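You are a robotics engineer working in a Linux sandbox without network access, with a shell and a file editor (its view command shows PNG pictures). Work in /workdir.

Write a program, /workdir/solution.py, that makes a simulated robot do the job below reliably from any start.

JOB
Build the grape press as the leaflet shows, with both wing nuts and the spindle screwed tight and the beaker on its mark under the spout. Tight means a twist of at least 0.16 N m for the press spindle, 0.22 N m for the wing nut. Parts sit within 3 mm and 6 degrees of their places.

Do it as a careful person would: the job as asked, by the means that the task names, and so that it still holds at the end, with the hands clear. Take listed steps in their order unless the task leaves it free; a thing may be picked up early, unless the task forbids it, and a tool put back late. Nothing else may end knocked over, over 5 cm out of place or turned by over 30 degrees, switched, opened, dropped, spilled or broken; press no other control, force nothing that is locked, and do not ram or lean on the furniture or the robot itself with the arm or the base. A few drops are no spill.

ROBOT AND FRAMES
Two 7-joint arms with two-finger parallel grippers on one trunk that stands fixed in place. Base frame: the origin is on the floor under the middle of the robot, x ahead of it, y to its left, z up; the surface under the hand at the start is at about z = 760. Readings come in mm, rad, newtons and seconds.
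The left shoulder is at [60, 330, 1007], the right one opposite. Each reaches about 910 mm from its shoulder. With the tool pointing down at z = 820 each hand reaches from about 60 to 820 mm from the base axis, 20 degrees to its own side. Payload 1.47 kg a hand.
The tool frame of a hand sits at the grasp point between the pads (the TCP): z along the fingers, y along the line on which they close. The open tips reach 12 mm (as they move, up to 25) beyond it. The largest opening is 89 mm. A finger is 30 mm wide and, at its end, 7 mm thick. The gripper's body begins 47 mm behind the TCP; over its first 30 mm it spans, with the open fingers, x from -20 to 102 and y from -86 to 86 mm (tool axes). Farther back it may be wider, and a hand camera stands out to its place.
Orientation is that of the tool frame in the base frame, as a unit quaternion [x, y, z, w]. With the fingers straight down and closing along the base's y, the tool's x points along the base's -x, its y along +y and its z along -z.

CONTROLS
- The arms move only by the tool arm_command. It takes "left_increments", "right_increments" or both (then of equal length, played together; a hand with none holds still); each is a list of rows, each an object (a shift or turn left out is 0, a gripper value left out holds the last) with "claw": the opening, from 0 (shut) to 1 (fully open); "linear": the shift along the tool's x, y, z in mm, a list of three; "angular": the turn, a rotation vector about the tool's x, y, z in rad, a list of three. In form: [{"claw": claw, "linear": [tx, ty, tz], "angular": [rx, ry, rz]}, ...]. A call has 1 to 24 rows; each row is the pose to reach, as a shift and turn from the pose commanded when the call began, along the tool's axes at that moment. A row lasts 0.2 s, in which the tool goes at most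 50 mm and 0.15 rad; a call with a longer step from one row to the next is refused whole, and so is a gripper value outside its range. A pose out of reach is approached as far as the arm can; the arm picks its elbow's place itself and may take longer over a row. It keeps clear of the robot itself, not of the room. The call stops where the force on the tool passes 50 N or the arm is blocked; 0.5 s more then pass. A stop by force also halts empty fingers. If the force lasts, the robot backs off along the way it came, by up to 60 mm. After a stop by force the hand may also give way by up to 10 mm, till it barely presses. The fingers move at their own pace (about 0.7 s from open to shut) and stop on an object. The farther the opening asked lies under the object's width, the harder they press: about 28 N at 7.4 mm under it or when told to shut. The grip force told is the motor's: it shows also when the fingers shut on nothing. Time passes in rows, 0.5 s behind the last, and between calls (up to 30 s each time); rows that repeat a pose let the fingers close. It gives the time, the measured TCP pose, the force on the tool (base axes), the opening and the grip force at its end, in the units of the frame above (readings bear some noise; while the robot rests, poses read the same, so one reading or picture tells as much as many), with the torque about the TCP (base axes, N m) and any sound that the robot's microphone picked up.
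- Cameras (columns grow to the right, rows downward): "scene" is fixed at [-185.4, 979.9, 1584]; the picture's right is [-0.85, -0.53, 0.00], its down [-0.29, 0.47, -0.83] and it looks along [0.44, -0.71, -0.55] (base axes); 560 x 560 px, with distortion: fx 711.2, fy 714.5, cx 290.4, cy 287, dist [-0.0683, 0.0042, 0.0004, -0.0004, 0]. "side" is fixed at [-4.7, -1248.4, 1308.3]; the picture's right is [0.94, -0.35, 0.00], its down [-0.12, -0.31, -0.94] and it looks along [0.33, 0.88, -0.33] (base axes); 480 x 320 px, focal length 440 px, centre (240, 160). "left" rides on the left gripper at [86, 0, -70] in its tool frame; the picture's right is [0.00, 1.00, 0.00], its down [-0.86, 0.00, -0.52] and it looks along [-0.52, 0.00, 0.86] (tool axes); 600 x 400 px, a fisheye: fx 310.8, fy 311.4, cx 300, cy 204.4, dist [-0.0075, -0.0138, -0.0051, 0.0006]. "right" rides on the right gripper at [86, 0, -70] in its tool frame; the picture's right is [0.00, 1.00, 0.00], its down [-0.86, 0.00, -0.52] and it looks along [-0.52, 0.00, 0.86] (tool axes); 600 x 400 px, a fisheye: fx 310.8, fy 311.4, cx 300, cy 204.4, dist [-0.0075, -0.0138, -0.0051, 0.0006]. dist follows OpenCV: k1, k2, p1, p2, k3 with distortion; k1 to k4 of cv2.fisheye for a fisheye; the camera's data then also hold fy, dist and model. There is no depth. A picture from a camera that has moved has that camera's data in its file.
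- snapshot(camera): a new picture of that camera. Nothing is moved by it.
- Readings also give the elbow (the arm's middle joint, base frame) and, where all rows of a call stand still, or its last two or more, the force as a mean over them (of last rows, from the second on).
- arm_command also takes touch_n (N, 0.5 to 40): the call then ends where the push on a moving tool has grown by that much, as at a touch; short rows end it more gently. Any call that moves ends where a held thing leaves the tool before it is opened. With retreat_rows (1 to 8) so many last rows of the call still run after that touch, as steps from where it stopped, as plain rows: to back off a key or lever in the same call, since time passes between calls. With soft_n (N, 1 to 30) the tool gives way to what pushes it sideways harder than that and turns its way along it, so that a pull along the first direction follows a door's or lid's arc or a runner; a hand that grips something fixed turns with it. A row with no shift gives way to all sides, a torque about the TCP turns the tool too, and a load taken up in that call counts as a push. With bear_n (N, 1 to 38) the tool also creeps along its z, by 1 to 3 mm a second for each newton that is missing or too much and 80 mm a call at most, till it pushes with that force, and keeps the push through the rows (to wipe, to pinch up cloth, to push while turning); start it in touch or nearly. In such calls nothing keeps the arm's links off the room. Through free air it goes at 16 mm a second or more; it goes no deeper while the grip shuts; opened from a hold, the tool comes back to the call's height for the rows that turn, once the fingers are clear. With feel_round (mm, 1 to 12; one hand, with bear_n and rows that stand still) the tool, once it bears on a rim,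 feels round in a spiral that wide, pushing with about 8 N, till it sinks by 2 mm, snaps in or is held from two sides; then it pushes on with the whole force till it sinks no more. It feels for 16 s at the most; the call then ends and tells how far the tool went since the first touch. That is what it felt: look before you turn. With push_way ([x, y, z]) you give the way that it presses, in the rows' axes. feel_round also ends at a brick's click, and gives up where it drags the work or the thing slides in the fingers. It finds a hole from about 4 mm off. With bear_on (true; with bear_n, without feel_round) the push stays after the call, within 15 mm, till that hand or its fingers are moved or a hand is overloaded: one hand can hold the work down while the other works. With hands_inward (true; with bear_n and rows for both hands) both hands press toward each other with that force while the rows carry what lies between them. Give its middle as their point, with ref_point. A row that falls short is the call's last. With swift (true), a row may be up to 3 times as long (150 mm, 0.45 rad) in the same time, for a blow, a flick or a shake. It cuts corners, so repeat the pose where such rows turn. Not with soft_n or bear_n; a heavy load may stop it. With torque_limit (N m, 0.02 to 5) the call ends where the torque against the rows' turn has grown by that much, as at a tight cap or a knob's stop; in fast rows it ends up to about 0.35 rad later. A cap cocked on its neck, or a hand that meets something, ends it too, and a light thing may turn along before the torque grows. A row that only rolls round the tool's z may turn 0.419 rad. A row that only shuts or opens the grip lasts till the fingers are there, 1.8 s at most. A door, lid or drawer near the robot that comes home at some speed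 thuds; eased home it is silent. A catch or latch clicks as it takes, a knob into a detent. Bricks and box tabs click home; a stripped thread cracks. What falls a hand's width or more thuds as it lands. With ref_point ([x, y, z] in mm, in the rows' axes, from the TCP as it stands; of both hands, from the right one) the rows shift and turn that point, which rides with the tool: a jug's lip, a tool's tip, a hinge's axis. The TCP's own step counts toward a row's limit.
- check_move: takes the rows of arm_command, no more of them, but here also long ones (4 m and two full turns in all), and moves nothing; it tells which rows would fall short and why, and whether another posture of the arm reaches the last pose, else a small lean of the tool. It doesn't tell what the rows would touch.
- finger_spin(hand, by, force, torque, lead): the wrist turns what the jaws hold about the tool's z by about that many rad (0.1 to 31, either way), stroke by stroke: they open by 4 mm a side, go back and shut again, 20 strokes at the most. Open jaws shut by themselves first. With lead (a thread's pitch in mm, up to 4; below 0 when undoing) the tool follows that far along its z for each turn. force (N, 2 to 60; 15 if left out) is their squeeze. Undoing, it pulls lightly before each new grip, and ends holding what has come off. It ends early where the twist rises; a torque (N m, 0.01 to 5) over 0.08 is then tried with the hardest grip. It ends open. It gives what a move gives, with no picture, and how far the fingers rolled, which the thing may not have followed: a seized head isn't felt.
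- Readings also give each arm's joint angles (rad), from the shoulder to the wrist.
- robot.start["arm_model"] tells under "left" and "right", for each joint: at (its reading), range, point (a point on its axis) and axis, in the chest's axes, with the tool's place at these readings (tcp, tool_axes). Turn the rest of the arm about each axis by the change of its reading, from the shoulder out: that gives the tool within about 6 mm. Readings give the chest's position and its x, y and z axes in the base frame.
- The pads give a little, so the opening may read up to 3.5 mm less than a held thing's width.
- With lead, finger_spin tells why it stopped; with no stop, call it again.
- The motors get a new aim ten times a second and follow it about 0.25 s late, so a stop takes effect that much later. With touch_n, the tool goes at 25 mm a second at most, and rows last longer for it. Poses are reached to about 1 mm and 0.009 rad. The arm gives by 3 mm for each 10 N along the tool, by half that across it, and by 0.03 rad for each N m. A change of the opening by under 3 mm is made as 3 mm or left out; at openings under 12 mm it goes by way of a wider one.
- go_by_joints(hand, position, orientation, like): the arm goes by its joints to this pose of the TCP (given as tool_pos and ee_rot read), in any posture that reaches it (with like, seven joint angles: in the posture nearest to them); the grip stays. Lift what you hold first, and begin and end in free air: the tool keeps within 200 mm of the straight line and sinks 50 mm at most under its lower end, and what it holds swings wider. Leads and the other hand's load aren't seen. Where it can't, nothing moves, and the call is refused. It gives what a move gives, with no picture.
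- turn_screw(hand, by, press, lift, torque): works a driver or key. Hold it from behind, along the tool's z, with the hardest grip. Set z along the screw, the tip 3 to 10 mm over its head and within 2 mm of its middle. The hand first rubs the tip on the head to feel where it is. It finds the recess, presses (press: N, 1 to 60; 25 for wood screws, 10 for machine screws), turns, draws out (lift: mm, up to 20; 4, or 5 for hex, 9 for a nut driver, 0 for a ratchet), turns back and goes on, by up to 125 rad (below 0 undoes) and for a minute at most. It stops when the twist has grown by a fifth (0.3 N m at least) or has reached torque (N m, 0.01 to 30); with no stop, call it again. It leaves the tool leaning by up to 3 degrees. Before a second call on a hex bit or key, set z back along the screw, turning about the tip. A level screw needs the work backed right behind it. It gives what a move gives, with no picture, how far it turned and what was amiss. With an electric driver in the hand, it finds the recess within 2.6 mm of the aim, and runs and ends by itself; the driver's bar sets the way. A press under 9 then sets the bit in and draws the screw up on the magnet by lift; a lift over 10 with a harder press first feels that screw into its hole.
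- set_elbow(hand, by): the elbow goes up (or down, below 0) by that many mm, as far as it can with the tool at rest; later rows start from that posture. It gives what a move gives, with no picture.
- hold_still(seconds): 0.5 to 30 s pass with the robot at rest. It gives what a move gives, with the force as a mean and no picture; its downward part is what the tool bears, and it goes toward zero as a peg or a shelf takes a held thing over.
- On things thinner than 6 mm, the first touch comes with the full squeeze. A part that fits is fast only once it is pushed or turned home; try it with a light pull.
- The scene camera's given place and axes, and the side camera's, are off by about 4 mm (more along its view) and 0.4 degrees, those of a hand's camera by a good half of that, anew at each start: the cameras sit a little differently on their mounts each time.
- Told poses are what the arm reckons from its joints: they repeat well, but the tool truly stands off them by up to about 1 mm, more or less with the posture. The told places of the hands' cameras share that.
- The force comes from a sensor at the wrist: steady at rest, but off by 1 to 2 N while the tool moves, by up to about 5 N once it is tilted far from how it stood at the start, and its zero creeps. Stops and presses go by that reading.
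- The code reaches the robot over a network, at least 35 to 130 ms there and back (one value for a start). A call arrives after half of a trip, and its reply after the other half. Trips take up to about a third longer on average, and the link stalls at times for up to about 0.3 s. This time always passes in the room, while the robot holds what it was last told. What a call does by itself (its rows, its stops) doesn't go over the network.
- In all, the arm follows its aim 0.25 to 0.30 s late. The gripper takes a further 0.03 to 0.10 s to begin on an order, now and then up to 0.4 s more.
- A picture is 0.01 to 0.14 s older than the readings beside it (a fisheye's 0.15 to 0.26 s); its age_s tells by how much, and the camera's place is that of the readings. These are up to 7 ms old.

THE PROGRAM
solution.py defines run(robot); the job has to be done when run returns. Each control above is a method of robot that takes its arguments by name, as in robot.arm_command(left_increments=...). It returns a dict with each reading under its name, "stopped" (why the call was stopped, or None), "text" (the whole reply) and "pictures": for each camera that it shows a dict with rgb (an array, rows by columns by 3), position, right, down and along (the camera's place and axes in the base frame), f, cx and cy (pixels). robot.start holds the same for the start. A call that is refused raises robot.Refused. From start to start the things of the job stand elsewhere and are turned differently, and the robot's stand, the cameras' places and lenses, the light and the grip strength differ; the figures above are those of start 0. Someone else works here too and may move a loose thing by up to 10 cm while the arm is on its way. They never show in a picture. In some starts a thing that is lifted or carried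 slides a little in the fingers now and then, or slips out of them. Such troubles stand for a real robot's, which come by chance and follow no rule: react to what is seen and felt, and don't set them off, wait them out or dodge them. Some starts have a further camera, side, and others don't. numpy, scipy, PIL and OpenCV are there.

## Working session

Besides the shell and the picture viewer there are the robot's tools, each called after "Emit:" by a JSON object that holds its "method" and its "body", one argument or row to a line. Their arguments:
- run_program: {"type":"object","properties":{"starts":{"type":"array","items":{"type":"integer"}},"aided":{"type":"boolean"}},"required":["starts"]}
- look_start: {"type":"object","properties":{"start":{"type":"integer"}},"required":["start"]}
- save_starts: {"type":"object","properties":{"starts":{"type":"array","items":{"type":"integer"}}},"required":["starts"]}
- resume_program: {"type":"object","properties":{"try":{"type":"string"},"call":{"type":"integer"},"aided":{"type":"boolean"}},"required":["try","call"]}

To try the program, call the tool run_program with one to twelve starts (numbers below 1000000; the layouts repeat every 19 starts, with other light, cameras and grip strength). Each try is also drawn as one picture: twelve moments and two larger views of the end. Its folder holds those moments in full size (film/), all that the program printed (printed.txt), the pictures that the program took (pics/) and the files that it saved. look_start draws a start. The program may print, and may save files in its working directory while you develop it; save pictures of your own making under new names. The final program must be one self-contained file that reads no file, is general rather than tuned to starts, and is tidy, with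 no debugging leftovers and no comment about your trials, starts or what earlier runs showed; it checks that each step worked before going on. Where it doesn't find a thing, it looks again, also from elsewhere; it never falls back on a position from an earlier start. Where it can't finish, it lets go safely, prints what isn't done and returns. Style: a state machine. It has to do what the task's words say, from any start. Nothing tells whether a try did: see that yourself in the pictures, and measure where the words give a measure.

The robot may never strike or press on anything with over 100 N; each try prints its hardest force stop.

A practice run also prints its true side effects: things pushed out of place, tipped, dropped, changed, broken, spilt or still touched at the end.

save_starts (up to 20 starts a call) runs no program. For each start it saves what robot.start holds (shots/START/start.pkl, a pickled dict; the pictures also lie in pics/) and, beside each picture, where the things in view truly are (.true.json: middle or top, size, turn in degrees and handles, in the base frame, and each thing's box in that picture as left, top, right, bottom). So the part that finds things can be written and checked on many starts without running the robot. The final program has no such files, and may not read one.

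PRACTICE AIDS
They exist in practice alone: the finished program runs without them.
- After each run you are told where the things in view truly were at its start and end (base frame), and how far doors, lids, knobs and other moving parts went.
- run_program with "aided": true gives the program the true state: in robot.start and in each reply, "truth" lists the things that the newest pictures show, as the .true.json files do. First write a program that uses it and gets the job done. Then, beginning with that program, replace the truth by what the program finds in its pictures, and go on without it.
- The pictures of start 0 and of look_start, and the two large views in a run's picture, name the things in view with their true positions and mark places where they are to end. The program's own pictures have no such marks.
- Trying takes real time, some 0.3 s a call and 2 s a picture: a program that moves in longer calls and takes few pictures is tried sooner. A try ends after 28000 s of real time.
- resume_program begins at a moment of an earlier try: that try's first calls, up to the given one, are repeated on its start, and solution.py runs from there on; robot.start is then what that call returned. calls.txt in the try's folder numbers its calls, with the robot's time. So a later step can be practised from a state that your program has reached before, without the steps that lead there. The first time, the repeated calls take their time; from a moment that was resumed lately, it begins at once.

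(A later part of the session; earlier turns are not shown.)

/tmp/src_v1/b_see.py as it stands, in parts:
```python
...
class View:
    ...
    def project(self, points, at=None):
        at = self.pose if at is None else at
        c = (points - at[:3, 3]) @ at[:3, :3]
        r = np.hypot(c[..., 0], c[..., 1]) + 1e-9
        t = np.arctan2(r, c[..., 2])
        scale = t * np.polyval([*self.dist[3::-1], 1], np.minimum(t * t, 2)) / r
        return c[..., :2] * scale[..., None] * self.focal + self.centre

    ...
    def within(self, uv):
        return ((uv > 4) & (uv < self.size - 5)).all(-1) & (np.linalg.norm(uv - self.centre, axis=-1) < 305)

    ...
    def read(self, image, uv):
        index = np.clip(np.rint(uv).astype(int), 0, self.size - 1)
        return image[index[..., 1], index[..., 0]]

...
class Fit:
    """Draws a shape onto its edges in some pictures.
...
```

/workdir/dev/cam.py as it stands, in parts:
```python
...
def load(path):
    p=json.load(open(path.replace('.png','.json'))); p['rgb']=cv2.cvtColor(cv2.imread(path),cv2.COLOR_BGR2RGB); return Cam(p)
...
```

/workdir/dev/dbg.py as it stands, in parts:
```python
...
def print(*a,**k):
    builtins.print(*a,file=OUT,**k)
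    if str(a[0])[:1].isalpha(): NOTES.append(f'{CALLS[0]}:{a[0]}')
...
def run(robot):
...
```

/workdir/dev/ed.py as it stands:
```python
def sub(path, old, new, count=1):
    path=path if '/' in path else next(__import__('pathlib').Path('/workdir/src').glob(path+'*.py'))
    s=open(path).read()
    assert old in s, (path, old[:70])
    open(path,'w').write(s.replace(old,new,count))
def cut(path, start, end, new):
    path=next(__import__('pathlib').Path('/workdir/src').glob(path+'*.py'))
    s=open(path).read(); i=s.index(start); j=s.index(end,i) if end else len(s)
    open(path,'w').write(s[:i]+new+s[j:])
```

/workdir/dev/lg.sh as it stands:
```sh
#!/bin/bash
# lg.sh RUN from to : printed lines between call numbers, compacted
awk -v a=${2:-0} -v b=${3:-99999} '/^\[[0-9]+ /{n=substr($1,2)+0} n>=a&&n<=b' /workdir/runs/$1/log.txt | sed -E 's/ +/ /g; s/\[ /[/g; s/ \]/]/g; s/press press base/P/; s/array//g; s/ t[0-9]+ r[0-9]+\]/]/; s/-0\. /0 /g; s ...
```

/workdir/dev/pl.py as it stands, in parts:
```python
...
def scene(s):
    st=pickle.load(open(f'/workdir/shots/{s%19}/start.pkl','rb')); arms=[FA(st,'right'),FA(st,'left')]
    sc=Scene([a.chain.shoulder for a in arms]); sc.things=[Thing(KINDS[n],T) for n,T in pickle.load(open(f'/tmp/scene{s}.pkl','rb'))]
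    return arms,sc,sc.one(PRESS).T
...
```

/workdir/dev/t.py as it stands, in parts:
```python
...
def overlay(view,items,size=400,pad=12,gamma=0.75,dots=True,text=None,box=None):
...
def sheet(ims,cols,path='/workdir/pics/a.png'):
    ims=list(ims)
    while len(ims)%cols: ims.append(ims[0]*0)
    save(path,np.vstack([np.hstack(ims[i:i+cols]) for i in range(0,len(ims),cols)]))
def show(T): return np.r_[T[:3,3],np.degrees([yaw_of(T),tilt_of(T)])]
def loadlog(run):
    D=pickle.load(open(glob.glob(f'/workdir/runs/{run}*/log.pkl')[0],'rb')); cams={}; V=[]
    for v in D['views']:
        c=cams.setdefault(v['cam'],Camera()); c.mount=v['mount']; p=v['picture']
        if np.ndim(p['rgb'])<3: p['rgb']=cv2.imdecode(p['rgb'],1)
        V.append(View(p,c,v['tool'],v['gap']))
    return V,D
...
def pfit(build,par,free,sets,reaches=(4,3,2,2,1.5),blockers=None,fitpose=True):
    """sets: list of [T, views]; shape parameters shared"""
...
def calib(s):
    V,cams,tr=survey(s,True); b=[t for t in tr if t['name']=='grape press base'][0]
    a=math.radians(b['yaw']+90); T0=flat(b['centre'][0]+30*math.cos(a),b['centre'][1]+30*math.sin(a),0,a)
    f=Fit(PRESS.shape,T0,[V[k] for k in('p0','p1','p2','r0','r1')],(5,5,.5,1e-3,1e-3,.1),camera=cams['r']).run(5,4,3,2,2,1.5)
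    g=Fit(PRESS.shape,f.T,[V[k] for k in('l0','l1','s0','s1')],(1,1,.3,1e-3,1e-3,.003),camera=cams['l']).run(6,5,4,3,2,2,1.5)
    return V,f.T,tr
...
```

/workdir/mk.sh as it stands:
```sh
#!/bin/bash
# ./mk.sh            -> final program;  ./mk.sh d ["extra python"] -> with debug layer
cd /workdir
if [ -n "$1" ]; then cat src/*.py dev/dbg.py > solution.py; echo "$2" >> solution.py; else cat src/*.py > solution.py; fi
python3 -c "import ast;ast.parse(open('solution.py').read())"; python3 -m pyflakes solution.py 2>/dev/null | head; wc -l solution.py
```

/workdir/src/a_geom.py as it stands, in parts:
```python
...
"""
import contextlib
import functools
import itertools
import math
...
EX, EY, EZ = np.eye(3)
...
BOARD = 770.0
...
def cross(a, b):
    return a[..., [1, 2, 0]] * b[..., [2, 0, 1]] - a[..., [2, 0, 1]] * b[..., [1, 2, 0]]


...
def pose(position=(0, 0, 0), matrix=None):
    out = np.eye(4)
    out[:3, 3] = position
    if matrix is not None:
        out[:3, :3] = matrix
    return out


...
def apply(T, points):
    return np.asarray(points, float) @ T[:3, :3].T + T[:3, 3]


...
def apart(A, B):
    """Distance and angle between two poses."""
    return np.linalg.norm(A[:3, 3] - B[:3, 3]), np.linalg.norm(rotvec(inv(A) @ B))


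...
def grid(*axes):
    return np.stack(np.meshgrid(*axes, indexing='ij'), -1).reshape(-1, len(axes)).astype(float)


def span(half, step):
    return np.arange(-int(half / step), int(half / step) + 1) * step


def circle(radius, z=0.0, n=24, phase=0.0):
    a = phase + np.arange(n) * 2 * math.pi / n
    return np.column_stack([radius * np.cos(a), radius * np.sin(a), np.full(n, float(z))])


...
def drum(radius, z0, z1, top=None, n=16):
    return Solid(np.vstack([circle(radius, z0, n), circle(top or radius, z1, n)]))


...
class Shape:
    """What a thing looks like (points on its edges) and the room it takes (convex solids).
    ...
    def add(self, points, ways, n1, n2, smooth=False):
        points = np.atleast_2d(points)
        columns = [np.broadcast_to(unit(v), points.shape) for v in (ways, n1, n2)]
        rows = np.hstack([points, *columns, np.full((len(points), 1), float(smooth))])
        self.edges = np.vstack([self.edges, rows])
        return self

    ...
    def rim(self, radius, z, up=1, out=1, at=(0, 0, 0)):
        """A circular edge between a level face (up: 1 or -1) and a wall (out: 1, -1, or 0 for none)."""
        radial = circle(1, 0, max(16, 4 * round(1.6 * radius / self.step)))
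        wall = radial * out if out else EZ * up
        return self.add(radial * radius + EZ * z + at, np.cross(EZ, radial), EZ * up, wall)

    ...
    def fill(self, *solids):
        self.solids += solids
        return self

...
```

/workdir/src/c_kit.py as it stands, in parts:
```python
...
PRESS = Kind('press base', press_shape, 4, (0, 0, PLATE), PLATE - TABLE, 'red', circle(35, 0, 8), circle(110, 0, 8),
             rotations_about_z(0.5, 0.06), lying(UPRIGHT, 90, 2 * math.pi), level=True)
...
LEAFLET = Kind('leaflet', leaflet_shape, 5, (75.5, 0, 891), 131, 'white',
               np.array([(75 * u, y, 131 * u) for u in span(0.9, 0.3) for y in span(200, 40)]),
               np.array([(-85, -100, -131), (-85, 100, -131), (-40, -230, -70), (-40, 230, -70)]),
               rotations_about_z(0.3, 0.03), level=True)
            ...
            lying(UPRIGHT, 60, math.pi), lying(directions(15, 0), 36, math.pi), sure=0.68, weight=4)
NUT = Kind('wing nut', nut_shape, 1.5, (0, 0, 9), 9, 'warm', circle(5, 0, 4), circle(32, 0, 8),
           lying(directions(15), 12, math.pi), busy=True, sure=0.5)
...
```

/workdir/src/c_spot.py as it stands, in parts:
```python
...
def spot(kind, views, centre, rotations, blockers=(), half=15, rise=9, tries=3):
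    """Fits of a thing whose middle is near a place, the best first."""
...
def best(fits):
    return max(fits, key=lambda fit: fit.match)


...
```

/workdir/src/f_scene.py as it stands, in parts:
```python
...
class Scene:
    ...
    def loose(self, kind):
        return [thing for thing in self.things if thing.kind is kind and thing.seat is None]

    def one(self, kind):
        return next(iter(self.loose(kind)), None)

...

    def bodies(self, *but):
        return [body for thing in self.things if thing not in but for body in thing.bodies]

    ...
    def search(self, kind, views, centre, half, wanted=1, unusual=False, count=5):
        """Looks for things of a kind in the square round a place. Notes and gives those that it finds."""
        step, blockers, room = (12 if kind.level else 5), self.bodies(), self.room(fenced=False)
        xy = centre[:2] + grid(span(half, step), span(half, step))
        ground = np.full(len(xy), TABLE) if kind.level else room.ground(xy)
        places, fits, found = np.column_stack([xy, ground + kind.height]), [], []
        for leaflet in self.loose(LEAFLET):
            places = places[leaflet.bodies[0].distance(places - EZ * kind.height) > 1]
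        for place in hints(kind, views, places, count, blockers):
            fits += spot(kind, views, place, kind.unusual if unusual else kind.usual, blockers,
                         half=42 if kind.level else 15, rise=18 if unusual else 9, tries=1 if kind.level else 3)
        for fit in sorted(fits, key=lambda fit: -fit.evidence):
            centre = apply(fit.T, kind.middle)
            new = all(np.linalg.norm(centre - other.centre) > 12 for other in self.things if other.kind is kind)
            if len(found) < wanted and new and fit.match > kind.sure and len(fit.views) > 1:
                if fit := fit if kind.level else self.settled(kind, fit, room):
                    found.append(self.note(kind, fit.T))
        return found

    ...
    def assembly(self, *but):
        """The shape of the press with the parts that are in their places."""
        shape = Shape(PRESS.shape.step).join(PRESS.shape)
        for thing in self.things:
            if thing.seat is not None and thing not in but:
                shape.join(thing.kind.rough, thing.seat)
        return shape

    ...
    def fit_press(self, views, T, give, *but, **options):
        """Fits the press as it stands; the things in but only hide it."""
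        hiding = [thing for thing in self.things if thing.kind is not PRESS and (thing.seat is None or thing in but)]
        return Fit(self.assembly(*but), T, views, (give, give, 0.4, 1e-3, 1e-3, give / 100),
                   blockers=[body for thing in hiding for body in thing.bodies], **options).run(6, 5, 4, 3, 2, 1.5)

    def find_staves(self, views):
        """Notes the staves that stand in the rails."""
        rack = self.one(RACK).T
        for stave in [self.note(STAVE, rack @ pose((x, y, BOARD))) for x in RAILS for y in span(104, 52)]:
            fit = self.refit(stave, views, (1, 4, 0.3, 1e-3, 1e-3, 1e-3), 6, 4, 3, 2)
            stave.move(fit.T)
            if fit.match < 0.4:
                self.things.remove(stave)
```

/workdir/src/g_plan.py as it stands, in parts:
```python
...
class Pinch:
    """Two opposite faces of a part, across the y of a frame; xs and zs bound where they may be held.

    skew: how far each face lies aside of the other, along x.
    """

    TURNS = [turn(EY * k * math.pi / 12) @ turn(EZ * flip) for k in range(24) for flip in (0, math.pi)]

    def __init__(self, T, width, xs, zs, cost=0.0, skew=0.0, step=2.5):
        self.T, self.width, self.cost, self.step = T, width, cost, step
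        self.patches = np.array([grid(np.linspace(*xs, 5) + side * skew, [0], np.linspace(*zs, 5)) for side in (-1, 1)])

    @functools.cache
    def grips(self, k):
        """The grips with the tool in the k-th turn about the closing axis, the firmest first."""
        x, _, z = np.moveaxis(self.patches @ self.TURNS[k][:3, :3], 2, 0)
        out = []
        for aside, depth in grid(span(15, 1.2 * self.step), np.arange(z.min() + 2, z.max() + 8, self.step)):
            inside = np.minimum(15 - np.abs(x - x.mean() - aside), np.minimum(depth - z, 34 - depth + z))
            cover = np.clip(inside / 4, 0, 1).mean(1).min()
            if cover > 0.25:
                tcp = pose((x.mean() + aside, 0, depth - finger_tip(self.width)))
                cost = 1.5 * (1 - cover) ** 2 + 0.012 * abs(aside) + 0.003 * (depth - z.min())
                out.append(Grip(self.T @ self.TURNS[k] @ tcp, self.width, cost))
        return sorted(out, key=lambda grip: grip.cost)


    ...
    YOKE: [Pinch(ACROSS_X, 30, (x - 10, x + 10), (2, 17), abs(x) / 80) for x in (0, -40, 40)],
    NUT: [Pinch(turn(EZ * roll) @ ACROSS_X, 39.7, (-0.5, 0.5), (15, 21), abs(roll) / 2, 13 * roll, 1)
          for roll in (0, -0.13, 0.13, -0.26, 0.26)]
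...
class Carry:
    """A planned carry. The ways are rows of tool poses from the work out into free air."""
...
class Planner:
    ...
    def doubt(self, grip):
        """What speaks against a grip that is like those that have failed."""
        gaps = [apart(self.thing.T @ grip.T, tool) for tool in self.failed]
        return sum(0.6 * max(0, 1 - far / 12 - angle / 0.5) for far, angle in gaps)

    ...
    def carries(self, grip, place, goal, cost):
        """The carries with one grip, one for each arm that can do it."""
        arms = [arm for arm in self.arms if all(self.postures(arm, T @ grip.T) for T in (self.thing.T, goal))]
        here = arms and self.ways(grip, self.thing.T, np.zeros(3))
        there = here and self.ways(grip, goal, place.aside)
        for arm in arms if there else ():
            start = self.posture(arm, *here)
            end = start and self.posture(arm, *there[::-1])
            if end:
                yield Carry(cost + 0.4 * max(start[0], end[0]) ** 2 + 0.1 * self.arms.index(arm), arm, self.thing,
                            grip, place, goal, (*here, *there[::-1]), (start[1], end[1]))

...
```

```bash
cd /workdir; ls shots/0 shots/0/pics; python3 -c "
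import json
d=json.load(open('shots/0/pics/000_scene.true.json'))
for t in (d if isinstance(d,list) else d['things'])[:30]:
    if 'stave' not in t['name']: print(t)
"; ls /tmp/scene*.pkl | wc -l; cat /tmp/p7.py; for s in 19 21 22 23 24 26 27 29 30; do dev/lg.sh 021_start$s 700 999 | awk '/beaker/{f=1} f' | grep -E "align|check|seat " | sed -E 's/press base//' | tr '\n' ' ' | cut -c1-600; echo; done
```

```text
shots/0:
pics
start.pkl

shots/0/pics:
000_left.json
000_left.png
000_left.true.json
000_right.json
000_right.png
000_right.true.json
000_scene.json
000_scene.png
000_scene.true.json
000_side.json
000_side.png
000_side.true.json
{'name': 'grape press base', 'centre': [384.0, -22.0, 862.0], 'size': [236.0, 240.0, 204.0], 'yaw': -97.0, 'tilt': 0, 'foot_top_z': [760.0, 964.0], 'box': [227, 199, 365, 367]}
{'name': 'pressing plunger', 'centre': [493.0, 340.0, 808.0], 'size': [98.0, 98.0, 76.0], 'yaw': -90.0, 'tilt': 0, 'foot_top_z': [770.0, 846.0], 'box': [118, 354, 177, 412]}
{'name': 'press yoke', 'centre': [393.0, 270.0, 779.0], 'size': [228.0, 30.0, 18.0], 'yaw': -90.0, 'tilt': 0, 'foot_top_z': [770.0, 788.0], 'box': [169, 345, 263, 435]}
{'name': 'lower hoop', 'centre': [325.0, -272.0, 778.0], 'size': [176.0, 134.0, 16.0], 'yaw': -90.0, 'tilt': 0, 'foot_top_z': [770.0, 786.0], 'box': [361, 239, 409, 279]}
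{'name': 'top ring', 'centre': [481.0, -272.0, 779.0], 'size': [176.0, 134.0, 19.0], 'yaw': -90.0, 'tilt': 0, 'foot_top_z': [770.0, 789.0], 'box': [301, 222, 360, 258]}
{'name': 'juice beaker', 'centre': [488.0, -411.0, 790.0], 'size': [48.0, 48.0, 36.0], 'yaw': -90.0, 'tilt': 0, 'foot_top_z': [772.0, 808.0], 'box': [345, 200, 366, 222]}
19
exec(open('/workdir/dev/pl.py').read())
for s in map(int,sys.argv[2:]):
    for kind in [KINDS[k] for k in sys.argv[1].split(',')]:
        arms,sc,P=scene(s); step=upto(sc,P,kind); place=step.place(P)
        for th in sc.loose(kind):
            t=time.time(); res=None
            for margin in (0.3,-1.5):
                c=Planner(arms,sc,th,margin).carry(place)
                if not c or c.grip.cost>0.3:
                    o=detour(arms,sc,th,place,margin,()); c=o if o and (not c or o.grip.cost<c.grip.cost-0.15) else c
                if c: res='m%.1f %s w%.0f c%.2f/%.2f %.0f>%.0f %s'%(margin,c.arm.name,c.grip.width,c.cost,c.grip.cost,np.degrees(lean(c.thing.T@c.grip.T)),np.degrees(lean(c.goal@c.grip.T)),'final' if c.place.final else 'PERCH'); break
            print(s,kind.name,th.centre.round(0),th.T[:3,2].round(2),res,'%.0fs'%(time.time()-t),flush=True)
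[802] align  | hand beaker v105 m0.54 d[-0.3 0.1 -0.4 -0.1 -0.4 0.] | P v[105] m0.73 e556 d[0.3 0.1 0.6 0 0. 0.2] [804] seat  | feel touch [0.8 0.3 3.] F[0.1 0.2 -0.3] [810] check  | P v[106] m0.73 e555 d[-0.1 0 0.4 0 0. -0.] | rec beaker v[106] m0.84 e145 d[-1.1 0.8 0.3 -0.2 -0.1 -0.3] | off [-0.7 1.1 0.4 -0.2 0.2 0.] 

[868] align  | hand beaker v112 m0.84 d[0.4 0 -0.2 0 0.7 0.] | P v[112] m0.64 e472 d[0 -0.3 0.5 0 0 -0.] [870] seat  | feel touch [0.5 -0.3 2.3] F[-0.1 -0.5 1.8] [876] check  | P v[113] m0.68 e440 d[0.5 -0.4 0 0 0 0.] | rec beaker v[113] m0.82 e114 d[0.4 -0.1 0.4 0.1 0 0.] | off [0.9 -0.1 0.3 0 -0.1 -0.] 

[750] align  | hand beaker v90 m0.57 d[-0.3 -0.1 -0.7 -0.1 -0.1 0.] | P v[90] m0.68 e422 d[0.8 0.2 0.9 0 0. -0.1] [752] seat  | feel touch [-0.3 -0.4 3.] F[0.5 0.4 -0.6] [758] check  | P v[91] m0.60 e335 d[0.1 -0.1 0.3 0 0 -0.1] | rec beaker v[91] m0.73 e116 d[-1.3 0 0.5 0.3 0.8 -1.5] | off [-1.6 -0.6 0.6 0.1 0.5 -0.] 

[758] align  | hand beaker v88 m0.64 d[-1.1 0.2 -0.5 0.3 0.1 -0.2] | P v[88] m0.77 e654 d[0.2 -0.2 0.6 0 0 0.] [760] seat  | feel touch [0.5 0.2 2.9] F[0.5 0 -0.1] [766] check  | P v[89] m0.73 e628 d[0.2 0 0.2 0 0. 0.] | rec beaker v[89] m0.67 e96 d[-0.7 -0.5 -1. -1.4 0.4 -0.1] | off [-0.4 -0.1 -0.8 -1.2 0.5 0.] 

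[779] align  | hand beaker v99 m0.55 d[-0.3 0.1 0.1 0 -0.5 0.] | P v[99] m0.70 e518 d[0.4 0.1 0.5 0 0. 0.2] [781] seat  | feel touch [-0.1 0.6 3.] F[0.3 1.3 0.5] [787] check  | P v[100] m0.73 e652 d[-0.1 -0.2 0.2 0 0 -0.] | rec beaker v[100] m0.83 e143 d[-0.7 0.4 0.4 -0.3 0.1 -0.3] | off [-0.7 1.3 0.8 -0.2 0 0.] 

[831] align  | hand beaker v109 m0.60 d[-0.2 0.1 -0.7 -0.3 -0.4 0.1] | P v[109] m0.74 e445 d[0.3 0.1 0.5 0 0 -0.] [833] seat  | feel touch [-0.2 0.1 2.4] F[0.7 -0.4 0.9] [839] check  | P v[110] m0.75 e512 d[0.3 0.3 0.3 0 0 -0.] | rec beaker v[110] m0.84 e147 d[-0.9 0 0.6 0.3 0 0.3] | off [-1.3 -0.1 0.3 0.2 -0.1 -0.] 

[789] align  | hand beaker v101 m0.55 d[-0.3 0.1 -0.7 -0.1 0 0.] | P v[101] m0.72 e534 d[0.4 0.3 0.6 0 0. 0.] [791] seat  | feel touch [-0.1 -0.4 2.7] F[0.8 -1.6 -0.2] [797] check  | P v[102] m0.72 e539 d[0 0.4 0.3 0 0 0.] | rec beaker v[102] m0.84 e147 d[-1.2 0.9 0.7 0.5 0.6 -2.4] | off [-1.5 0.4 0.6 0.4 0.8 -0.] 

[801] align  | hand beaker v103 m0.61 d[0.2 0.1 -0.5 -0.3 1.6 0.2] | P v[103] m0.73 e572 d[0. -0.4 0.7 0 0 -0.] [803] seat  | feel touch [0 0.9 3.4] F[0.7 1. -1.3] [809] check  | P v[104] m0.66 e509 d[0.2 0.1 0.1 0 0. 0.] | rec beaker v[104] m0.69 e101 d[-0.6 0 -0.3 -0.2 0.2 1.4] | off [-0.9 0.7 0.4 -0.5 0.1 0.] 

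[753] align  | hand beaker v92 m0.51 d[-0.4 0 0.1 0.1 -0.7 -0.] | P v[92] m0.69 e493 d[0. 0.7 0.6 0 0. 0.2] [755] seat  | feel touch [-0.4 0.7 3.4] F[0.3 0.2 0.6] [761] check  | P v[93] m0.70 e580 d[0. 0.3 0.4 0 0. 0.1] | rec beaker v[93] m0.81 e139 d[-0.1 0.1 -0.2 -0.7 -0.6 -0.5] | off [-0.8 1.1 0.3 -0.5 -0.4 0.] 
```

```bash
cd /workdir; cp -r src /tmp/src_021; cat > /tmp/e1.py <<'E'
exec(open('/workdir/dev/ed.py').read())
# calibration: longer schedule
sub('f_','''        return Fit(self.assembly(*but), T, views, (give, give, 0.4, 1e-3, 1e-3, give / 100),
                   blockers=[body for thing in hiding for body in thing.bodies], **options).run(6, 5, 4, 3, 2, 1.5)
''','''        fit = Fit(self.assembly(*but), T, views, (give, give, 0.4, 1e-3, 1e-3, give / 100),
                  blockers=[body for thing in hiding for body in thing.bodies], **options)
        return fit.run(*range(2 * give + 2, 1, -1), 1.5)

    def search_press(self, views, *but):
        """The best fit of the press, with what is built on it, where it stood or up to 12 cm from there."""
        press, built = self.one(PRESS), copy.copy(PRESS)
        fits = [self.fit_press(views, press.T, 5, *but)]
        built.shape = built.rough = self.assembly(*but)
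        for aside in grid(span(80, 80), span(80, 80), [0]) if fits[0].match < 0.6 else ():
            for fit in spot(built, views, press.centre + aside, PRESS.usual @ press.T[:3, :3], half=42, tries=1):
                fits.append(self.fit_press(views, fit.T, 5, *but))
        return best(fits)
''')
sub('a_','import contextlib\n','import contextlib\nimport copy\n')
sub('f_','''        """Notes the staves that stand in the rails."""''','''        """Notes a stave at each place in the rails that isn't seen to be empty."""''')
sub('f_','if fit.match < 0.4:\n                self.things.remove(stave)','if fit.evidence < -25:\n                self.things.remove(stave)')
sub('f_','''            new = all(np.linalg.norm(centre - other.centre) > 12 for other in self.things if other.kind is kind)
            if len(found) < wanted and new and fit.match > kind.sure and len(fit.views) > 1:''','''            if len(found) < wanted and self.is_new(kind, fit.T) and fit.match > kind.sure and len(fit.views) > 1:''')
sub('f_','''            centre = apply(fit.T, kind.middle)
            if len(found)''','''            if len(found)''')
sub('f_','''    def bodies(self, *but):
''','''    def is_new(self, kind, T):
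        return all(math.dist(apply(T, kind.middle), other.centre) > 12 for other in self.things if other.kind is kind)

    def forget_loose_things(self):
        self.things = [thing for thing in self.things if thing.seat is not None or thing.kind in (PRESS, LEAFLET)]

    def bodies(self, *but):
''')
# grips
sub('g_','''    skew: how far each face lies aside of the other, along x.
''','''    skew: how far each face lies aside of the other, along x. risk: how readily the part turns out of the pinch.
''')
sub('g_','''cost=0.0, skew=0.0, step=2.5):
        self.T, self.width, self.cost, self.step = T, width, cost, step''','''cost=0.0, skew=0.0, step=2.5, risk=0.0):
        self.T, self.width, self.cost, self.step, self.risk = T, width, cost, step, risk''')
sub('g_','cost = 1.5 * (1 - cover) ** 2 + 0.012','cost = self.risk + 1.5 * (1 - cover) ** 2 + 0.012')
sub('g_','''(15, 21), abs(roll) / 2, 13 * roll, 1)''','''(15, 21), 0, 13 * roll, 1, 4 * abs(roll))''')
sub('g_','''        gaps = [apart(self.thing.T @ grip.T, tool) for tool in self.failed]
''','''        gaps = [apart(self.thing.T @ grip.T, tool) for _, tool in self.failed]
''')
sub('g_','''                yield Carry(cost + 0.4 * max(start[0], end[0]) ** 2 + 0.1 * self.arms.index(arm), arm, self.thing,
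                            grip, place, goal, (*here, *there[::-1]), (start[1], end[1]))''','''                bias = 0.1 * self.arms.index(arm) + 0.15 * sum(arm is failed for failed, _ in self.failed)
                yield Carry(cost + 0.4 * max(start[0], end[0]) ** 2 + bias, arm, self.thing,
                            grip, place, goal, (*here, *there[::-1]), (start[1], end[1]))''')
E
python3 /tmp/e1.py; (OPENBLAS_NUM_THREADS=1 timeout -s INT 560 python3 /tmp/p7.py "wing nut" 0 1 2 3 4 5 6 7 8 > /tmp/o1 2>&1 &  OPENBLAS_NUM_THREADS=1 timeout -s INT 560 python3 /tmp/p7.py "wing nut" 9 10 11 12 13 14 15 16 17 18 > /tmp/o2 2>&1; wait); cat /tmp/o1 /tmp/o2 | sed -E 's/ +/ /g; s/wing nut //'
```

```text
0 [ 377. -442. 779.] [-1. -0.03 -0.07] m0.3 right w40 c0.44/0.09 11>15 PERCH 9s
0 [ 431. -458. 769.] [-0.64 -0.76 -0.07] m0.3 right w22 c1.45/0.30 4>0 PERCH 4s
1 [ 351. -556. 769.] [-0.91 -0.41 -0.01] m0.3 right w22 c1.60/0.34 6>15 PERCH 7s
1 [ 347. -495. 780.] [-0.42 0.9 -0.08] m0.3 right w22 c1.43/0.05 15>30 PERCH 18s
2 [ 405. -514. 769.] [-0.96 -0.26 -0.07] m0.3 right w22 c1.25/0.03 12>0 PERCH 7s
2 [ 277. -509. 768.] [-0.96 -0.27 -0.04] m0.3 right w22 c1.68/0.51 18>0 PERCH 5s
3 [ 284. -559. 768.] [-1. 0.04 -0.01] m0.3 right w22 c1.12/0.56 19>0 PERCH 5s
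3 [ 390. -544. 779.] [-0.26 0.95 0.16] m0.3 right w22 c0.78/0.15 20>0 PERCH 10s
4 [ 477. -566. 781.] [ 0.44 -0.89 -0.08] m0.3 right w22 c0.77/0.15 16>0 PERCH 8s
4 [ 310. -607. 769.] [-0.92 0.39 0. ] m0.3 right w22 c1.13/0.56 20>0 PERCH 6s
5 [ 508. -566. 769.] [-0. 0. 1.] m0.3 right w40 c1.26/0.98 0>0 final 5s
5 [ 379. -553. 778.] [-0.99 0.14 -0.07] m0.3 right w22 c1.44/0.07 25>30 PERCH 8s
6 [ 379. -507. 769.] [-0.92 0.39 0.03] m0.3 right w22 c1.71/0.24 9>30 PERCH 7s
6 [ 519. -474. 780.] [ 0.04 -1. -0.07] m0.3 right w22 c0.75/0.15 16>0 PERCH 9s
7 [ 312. -444. 780.] [ 0.94 -0.34 -0.1 ] m0.3 right w40 c1.43/0.18 36>60 final 2s
7 [ 368. -460. 770.] [-0.03 -1. -0.06] m0.3 right w40 c1.40/1.08 4>15 PERCH 9s
8 [ 434. -571. 780.] [ 0.5 -0.86 -0.11] m0.3 right w40 c1.50/0.18 36>60 final 2s
8 [ 517. -606. 768.] [ 0.18 0.98 -0. ] m-1.5 right w40 c3.03/0.97 11>90 final 16s
9 [ 277. -499. 781.] [ 0.82 0.57 -0.09] m0.3 right w22 c1.49/0.04 15>30 PERCH 8s
9 [ 347. -472. 781.] [-0.91 -0.41 -0.07] m0.3 right w22 c0.75/0.15 16>0 PERCH 7s
10 [ 392. -538. 781.] [ 0.34 -0.94 0.1 ] m0.3 right w22 c1.08/0.02 7>15 PERCH 12s
10 [ 524. -614. 769.] [ 0.06 0.99 -0.08] m0.3 right w40 c2.98/0.99 9>90 final 7s
11 [ 425. -515. 781.] [-0.48 0.68 -0.56] m0.3 right w40 c0.65/0.16 4>30 PERCH 2s
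11 [ 382. -575. 768.] [-0.8 0.59 -0.06] m0.3 right w22 c0.86/0.26 16>0 PERCH 5s
12 [ 471. -656. 769.] [0.49 0.87 0.01] m-1.5 right w22 c1.60/0.29 5>15 PERCH 20s
12 [ 414. -655. 769.] [ 0.99 -0.12 -0.05] m0.3 right w22 c1.07/0.51 20>0 PERCH 8s
13 [ 417. -554. 769.] [0. 0. 1.] m0.3 right w40 c0.29/0.05 0>0 final 1s
13 [ 327. -573. 768.] [-0.74 0.67 -0.06] m0.3 right w22 c1.01/0.51 15>0 PERCH 5s
14 [ 345. -512. 769.] [0. 0. 1.] m0.3 right w40 c0.19/0.05 0>0 final 0s
14 [ 262. -520. 769.] [-0.39 0.92 -0.06] m0.3 right w22 c1.86/0.37 30>15 PERCH 6s
15 [ 474. -511. 781.] [ 0. -0. 1.] m0.3 right w40 c0.09/0.03 0>0 final 0s
15 [ 432. -576. 769.] [ 0.83 -0.55 -0.08] m0.3 right w22 c0.76/0.15 16>0 PERCH 7s
16 [ 414. -399. 781.] [ 0.11 0.83 -0.55] m0.3 right w40 c1.03/0.60 18>15 PERCH 6s
16 [ 336. -405. 780.] [-0.21 -0.81 -0.55] m0.3 right w40 c2.93/0.89 63>60 final 5s
17 [ 440. -571. 768.] [ 0.46 0.89 -0.07] m0.3 right w22 c1.38/0.12 4>15 PERCH 6s
17 [ 410. -486. 780.] [ 0.5 -0.86 0.08] m0.3 right w40 c1.07/0.15 40>45 final 1s
18 [ 323. -662. 767.] [-1. 0.07 -0.06] m0.3 right w22 c1.40/0.17 3>15 PERCH 5s
18 [ 388. -645. 777.] [ 0.64 0.03 -0.76] m-1.5 right w40 c3.17/1.87 18>61 PERCH 12s
```

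```bash
cd /workdir; cat > /tmp/q4.py <<'E'
exec(open('/workdir/dev/pl.py').read())
ims=[]
for s in (5,7,8,10,12,16,18,0):
    arms,sc,P=scene(s); V,T,tr=calib(s)
    nuts=sc.loose(NUT); mid=np.mean([n.centre for n in nuts],0)
    k=min([k for k in V if k[0] in 'rn'],key=lambda k:np.linalg.norm(V[k].project(mid)-(300,160))+np.linalg.norm(V[k].pose[:3,3]-mid))
    ims.append(overlay(V[k],[(NUT.shape,n.T) for n in nuts],450,pad=45,text=f'{s} {k}',dots=False))
sheet(ims,4)
E
OPENBLAS_NUM_THREADS=1 timeout -s INT 500 python3 /tmp/q4.py
```

```text
(no output)
```

View /workdir/pics/a.png

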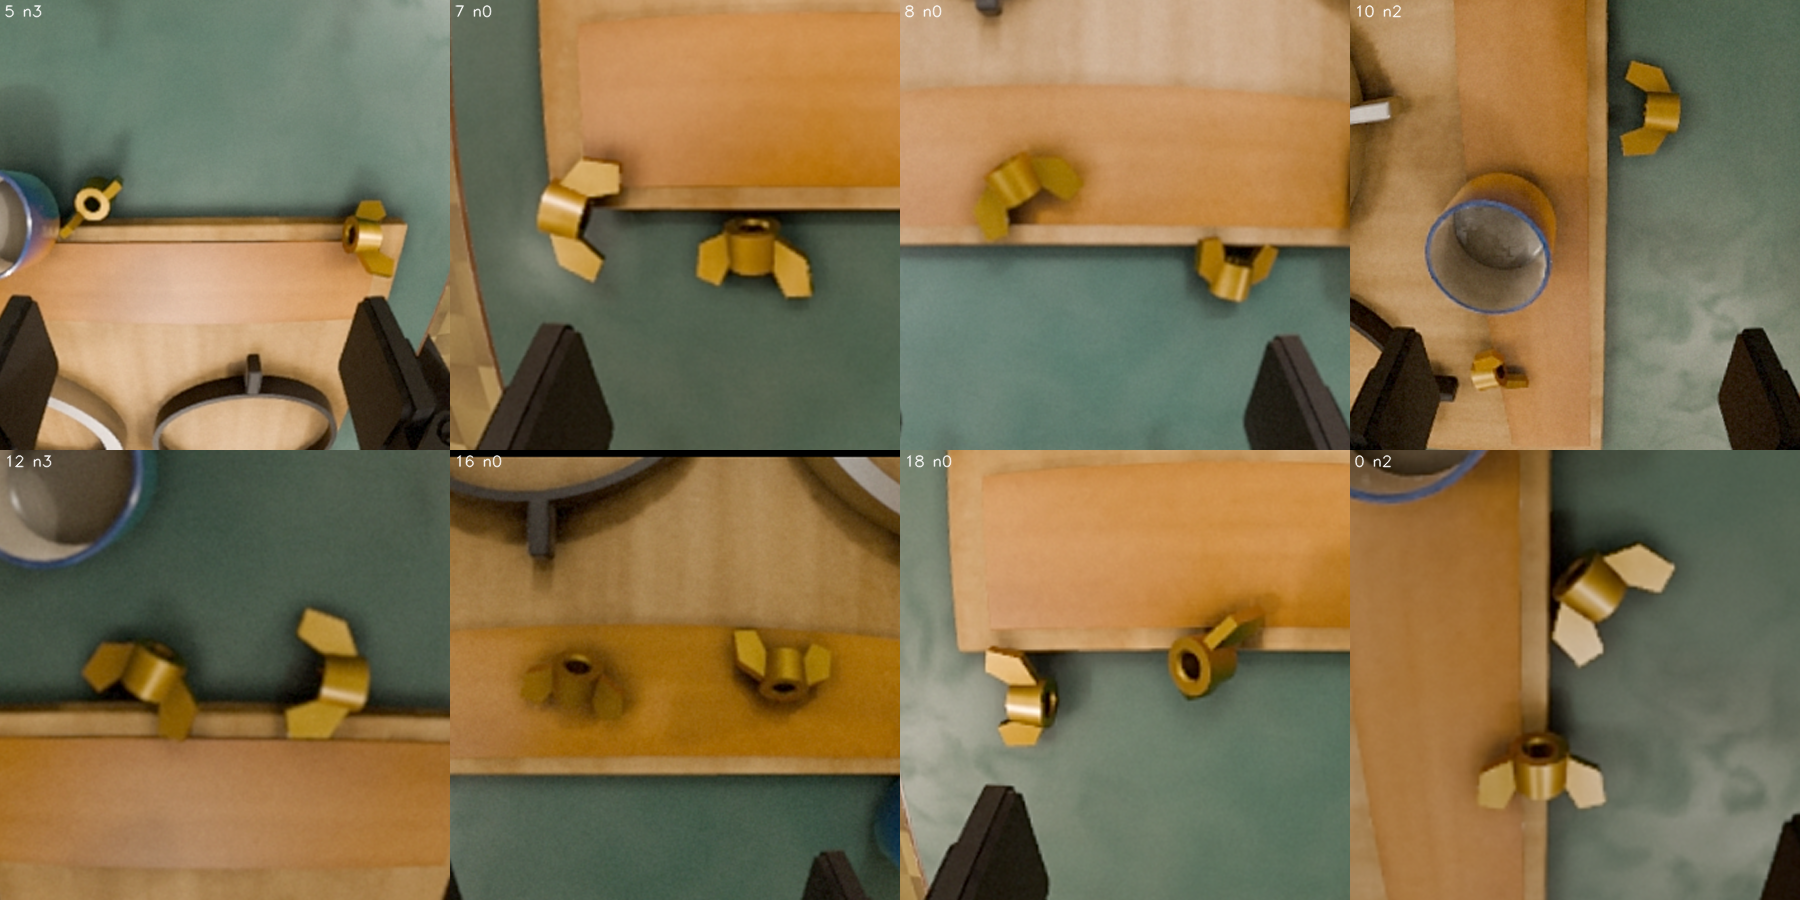

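```bash
cd /workdir; cat > /tmp/q5.py <<'E'
exec(open('/workdir/dev/t.py').read())
ims=[]; sets=[]
for s in (19,21,23,24,26,30):
    V,D=loadlog(f'021_start{s}')
    for f in [f for f in D['fits'] if f[0]=='press'][:2]:
        sets.append([f[4],[V[i] for i in f[2]]])
    if s in (23,19):
        T=sets[-1][0]; sh=Shape(4).rim(25,BOARD,1,0,(-118,0,0))
        for v in sets[-1][1][:3]: ims.append(overlay(v,[(sh,T)],300,pad=14))
        fs=[f for f in D['fits'] if f[1]=='beaker'][-2:]; ps=[f for f in D['fits'] if f[0]=='press'][-2:]
        for f,p in zip(fs,ps): ims.append(overlay(V[f[2][0]],[(sh,p[4]),(Shape(6).rim(24,0).rim(24,36),f[4])],300,pad=20))
        ims.append(overlay(V[f[2][0]],[(sh,p[4]),(Shape(6).rim(24,0).rim(24,36),f[4])],300,pad=20,dots=False))
sheet(ims,6)
def build(p):
    a=np.arange(48)*2*np.pi/48; s=Shape(3); rad=circle(1,0,48)
    return s.add(rad*p['r']+(p['x'],p['y'],p['z']),np.cross(EZ,rad),EZ,EZ)
for r,z in((25,770),(26.5,770),(25,772),(26,771)):
    pfit(build,dict(x=-118,y=0,z=z,r=r),['x','y','z','r'],sets,reaches=(2,1.5,1.5,1,1),blockers=[PRESS.shape.bodies(T)[:3]+PRESS.shape.bodies(T)[4:] for T,_ in sets],fitpose=False)
E
OPENBLAS_NUM_THREADS=1 timeout -s INT 500 python3 /tmp/q5.py
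```

```text
{'x': -118.21, 'y': -0.1, 'z': 771.2, 'r': 24.2} med 0.14
{'x': -116.52, 'y': -0.22, 'z': 770.02, 'r': 26.11} med 0.38
{'x': -118.21, 'y': -0.1, 'z': 771.19, 'r': 24.2} med 0.14
{'x': -116.39, 'y': -0.11, 'z': 770.77, 'r': 25.85} med 0.35
```

View /workdir/pics/a.png

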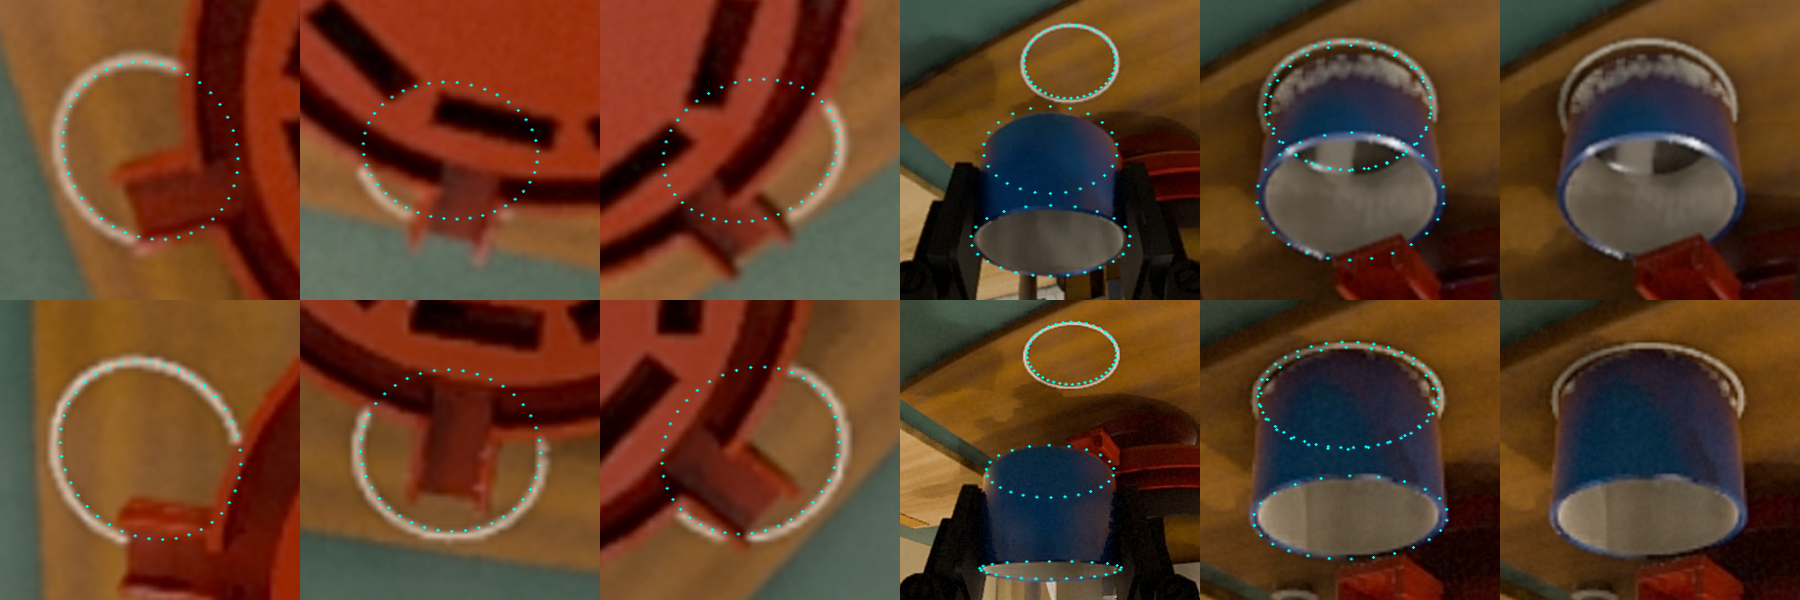

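```bash
cd /workdir; cat > /tmp/q6.py <<'E'
exec(open('/workdir/dev/t.py').read())
sets=[]; bs=[]; ims=[]
for s in (19,21,23,24,26,27,29,30):
    V,D=loadlog(f'021_start{s}')
    for f in [f for f in D['fits'] if f[0]=='press'][:2]:
        sets.append([f[4],[V[i] for i in f[2]]])
    f=[f for f in D['fits'] if f[1]=='beaker'][0]
    if s!=24: bs.append([f[4],[V[i] for i in range(6,12) if V[i].within(V[i].project(f[4][:3,3]))]])
def build(p):
    s=Shape(3); rad=circle(1,0,48)
    for r in (p['r'],p['R']): s.add(rad*r+(p['x'],p['y'],p['z']),np.cross(EZ,rad),EZ,EZ)
    return s
bl=[PRESS.shape.bodies(T)[:3]+PRESS.shape.bodies(T)[4:] for T,_ in sets]
pfit(build,dict(x=-118,y=0,z=772,r=24,R=27),['x','y','z','r','R'],sets,reaches=(1.5,1.5,1,1,1),blockers=bl,fitpose=False)
def board(p):
    s=Shape(1e9); c=np.array([(p['x0'],-p['y']),(p['x1'],-p['y']),(p['x1'],p['y']),(p['x0'],p['y'])])
    for i in range(4):
        a,b=np.r_[c[i],p['z']],np.r_[c[(i+1)%4],p['z']]; s.add(a+np.outer((np.arange(50)+.5)/50,b-a),b-a,EZ,EZ)
    return s
for z in (770,772): pfit(board,dict(x0=-150,x1=90,y=118,z=z),['x0','x1','y','z'],sets,reaches=(2,1.5,1.5,1,1),blockers=bl,fitpose=False)
def beak(p):
    s=Shape(2); rad=circle(1,0,72); t=np.cross(EZ,rad)
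    s.add(rad*p['rf']+EZ*p['zf'],t,-EZ,rad).add(rad*p['ro']+EZ*p['h'],t,EZ,rad).add(rad*p['ri']+EZ*p['h'],t,EZ,-rad)
    sides=[circle(1,0,48,k*math.pi/48) for k in(-1,1)]
    for z in np.arange(2,35,2): s.add(circle(p['rw'],z,48),EZ,*sides,smooth=True)
    return s.fill(drum(23.5,0.5,35.5))
for T,_ in bs: print(show(T),end=' ')
p=pfit(beak,dict(rf=24,zf=0,ro=24,ri=22,h=36,rw=24),['rf','ro','ri','h','rw'],bs,reaches=(2,2,1.5,1.5,1,1))
for T,vs in bs: print(show(T),len(vs)); ims.append(overlay(vs[-1],[(beak(p),T)],250,dots=False)); ims.append(overlay(vs[-1],[(beak(p),T)],250))
sheet(ims,7)
E
OPENBLAS_NUM_THREADS=1 timeout -s INT 500 python3 /tmp/q6.py
```

```text
{'x': -118.19, 'y': -0.07, 'z': 771.66, 'r': 24.11, 'R': 27.28} med 0.15
{'x0': -149.95, 'x1': 89.87, 'y': 117.8, 'z': 769.89} med 0.18
{'x0': -149.95, 'x1': 89.88, 'y': 117.81, 'z': 769.89} med 0.18
[ 488.95 -411.61  771.86  -89.04    0.  ] [ 481.75 -496.65  769.19   12.81   28.34] [ 539.37 -603.19  765.34  -16.05   22.09] [ 537.4  -428.36  771.87   34.17    0.  ] [ 589.47 -560.9   771.88  -18.09    0.  ] [ 476.59 -549.57  771.88    6.74    0.  ] [ 614.59 -560.11  766.6     4.75   16.11] {'rf': 23.49, 'ro': 23.98, 'ri': 22.15, 'h': 33.08, 'rw': 24.07} med 0.34
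[ 487.31 -411.23  774.55  -88.61    4.13] 6
[ 480.68 -495.66  771.11   13.9    32.06] 6
[ 538.23 -602.27  770.71  -14.46   23.71] 6
[ 537.27 -428.21  774.88   34.53    0.79] 6
[ 588.75 -560.32  774.7   -17.79    0.63] 6
[ 476.48 -548.91  774.99    5.45    0.1 ] 6
[ 614.26 -560.9   769.24    3.22   15.73] 5
```

View /workdir/pics/a.png

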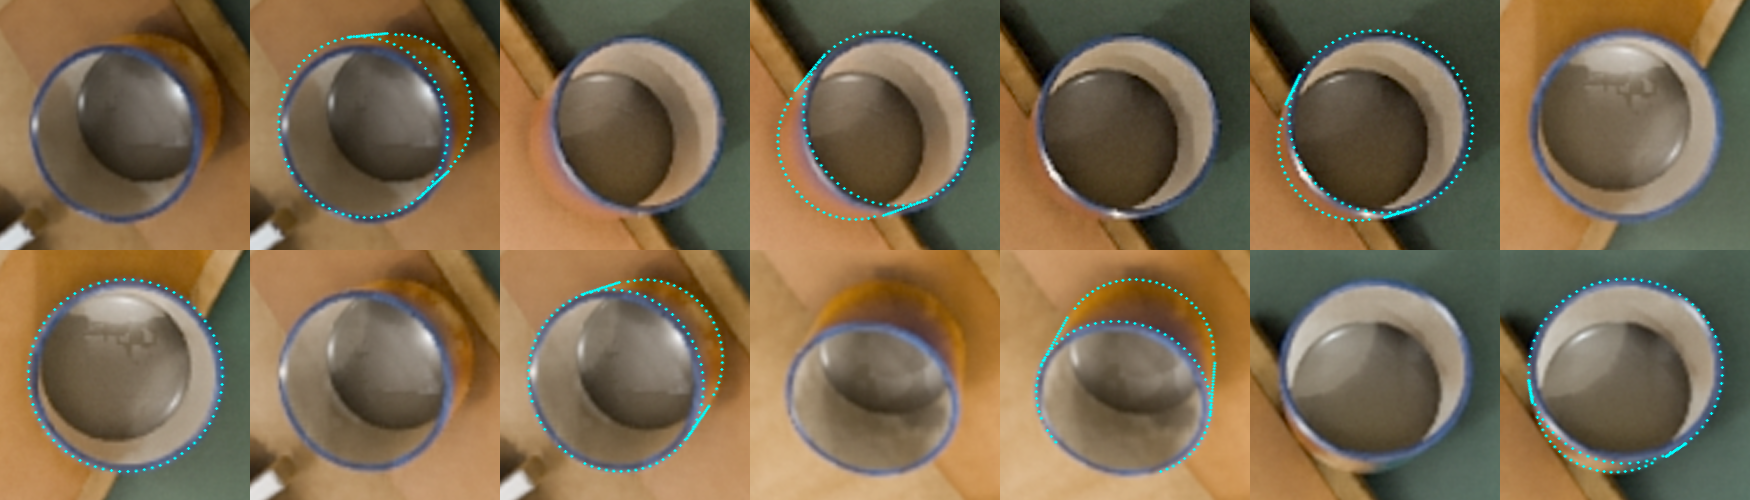

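View /workdir/runs/021_start23/film.png

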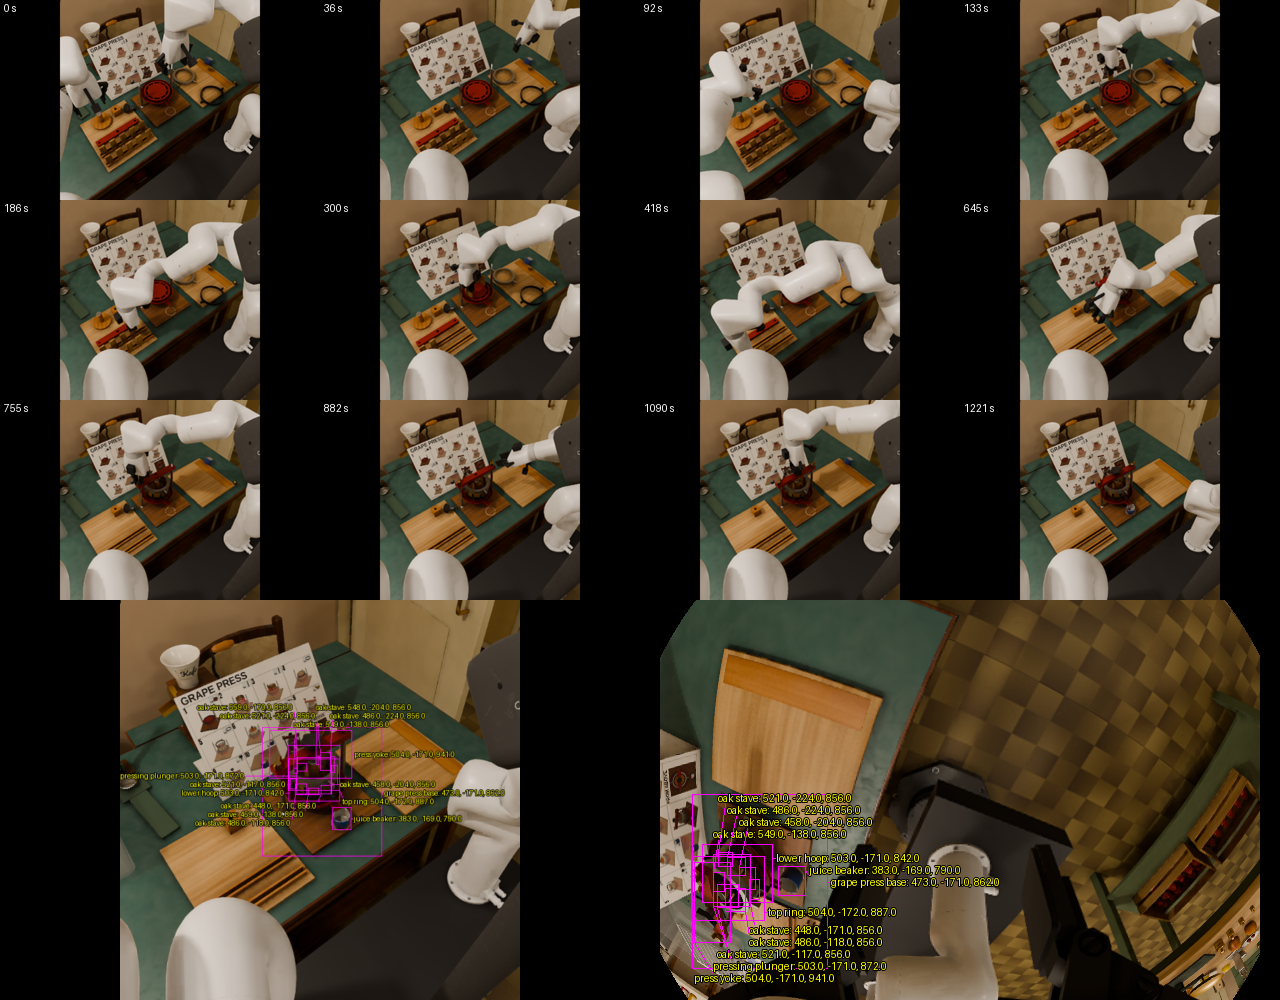

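```bash
cd /workdir; ./mk.sh d "
def _probe(self):
    arm=self.right; P=self.press
    for name,(x,y) in dict(inside=(-124,0),outside=(-124,60),ring=(-124,26),outside2=(-124,-60),inside2=(-124,0)).items():
        R=downward((0,0,0),math.pi,0.35)
        T=P@shifted(R,np.array([x,y,770.])-apply(R,(0,0,finger_tip(0))))
        hi=shifted(T,(-40,0,90)); 
        if name=='inside': self.pilot.travel(arm,hi,arm.chain.postures(hi)[0],OPEN); arm.jaws(0); print('tool z',T[:3,2])
        arm.glide(hi); arm.glide(shifted(T,(0,0,16)),touch_n=6); arm.trim(); arm.feel(shifted(T,(0,0,-3)),3,20); arm.rest()
        builtins.print(name,(arm.T[:3,3]-T[:3,3]).round(2),arm.force); arm.shift((0,0,8)); arm.glide(hi)
Job.survey_mat=_probe
"
```

```text
2188 solution.py
```

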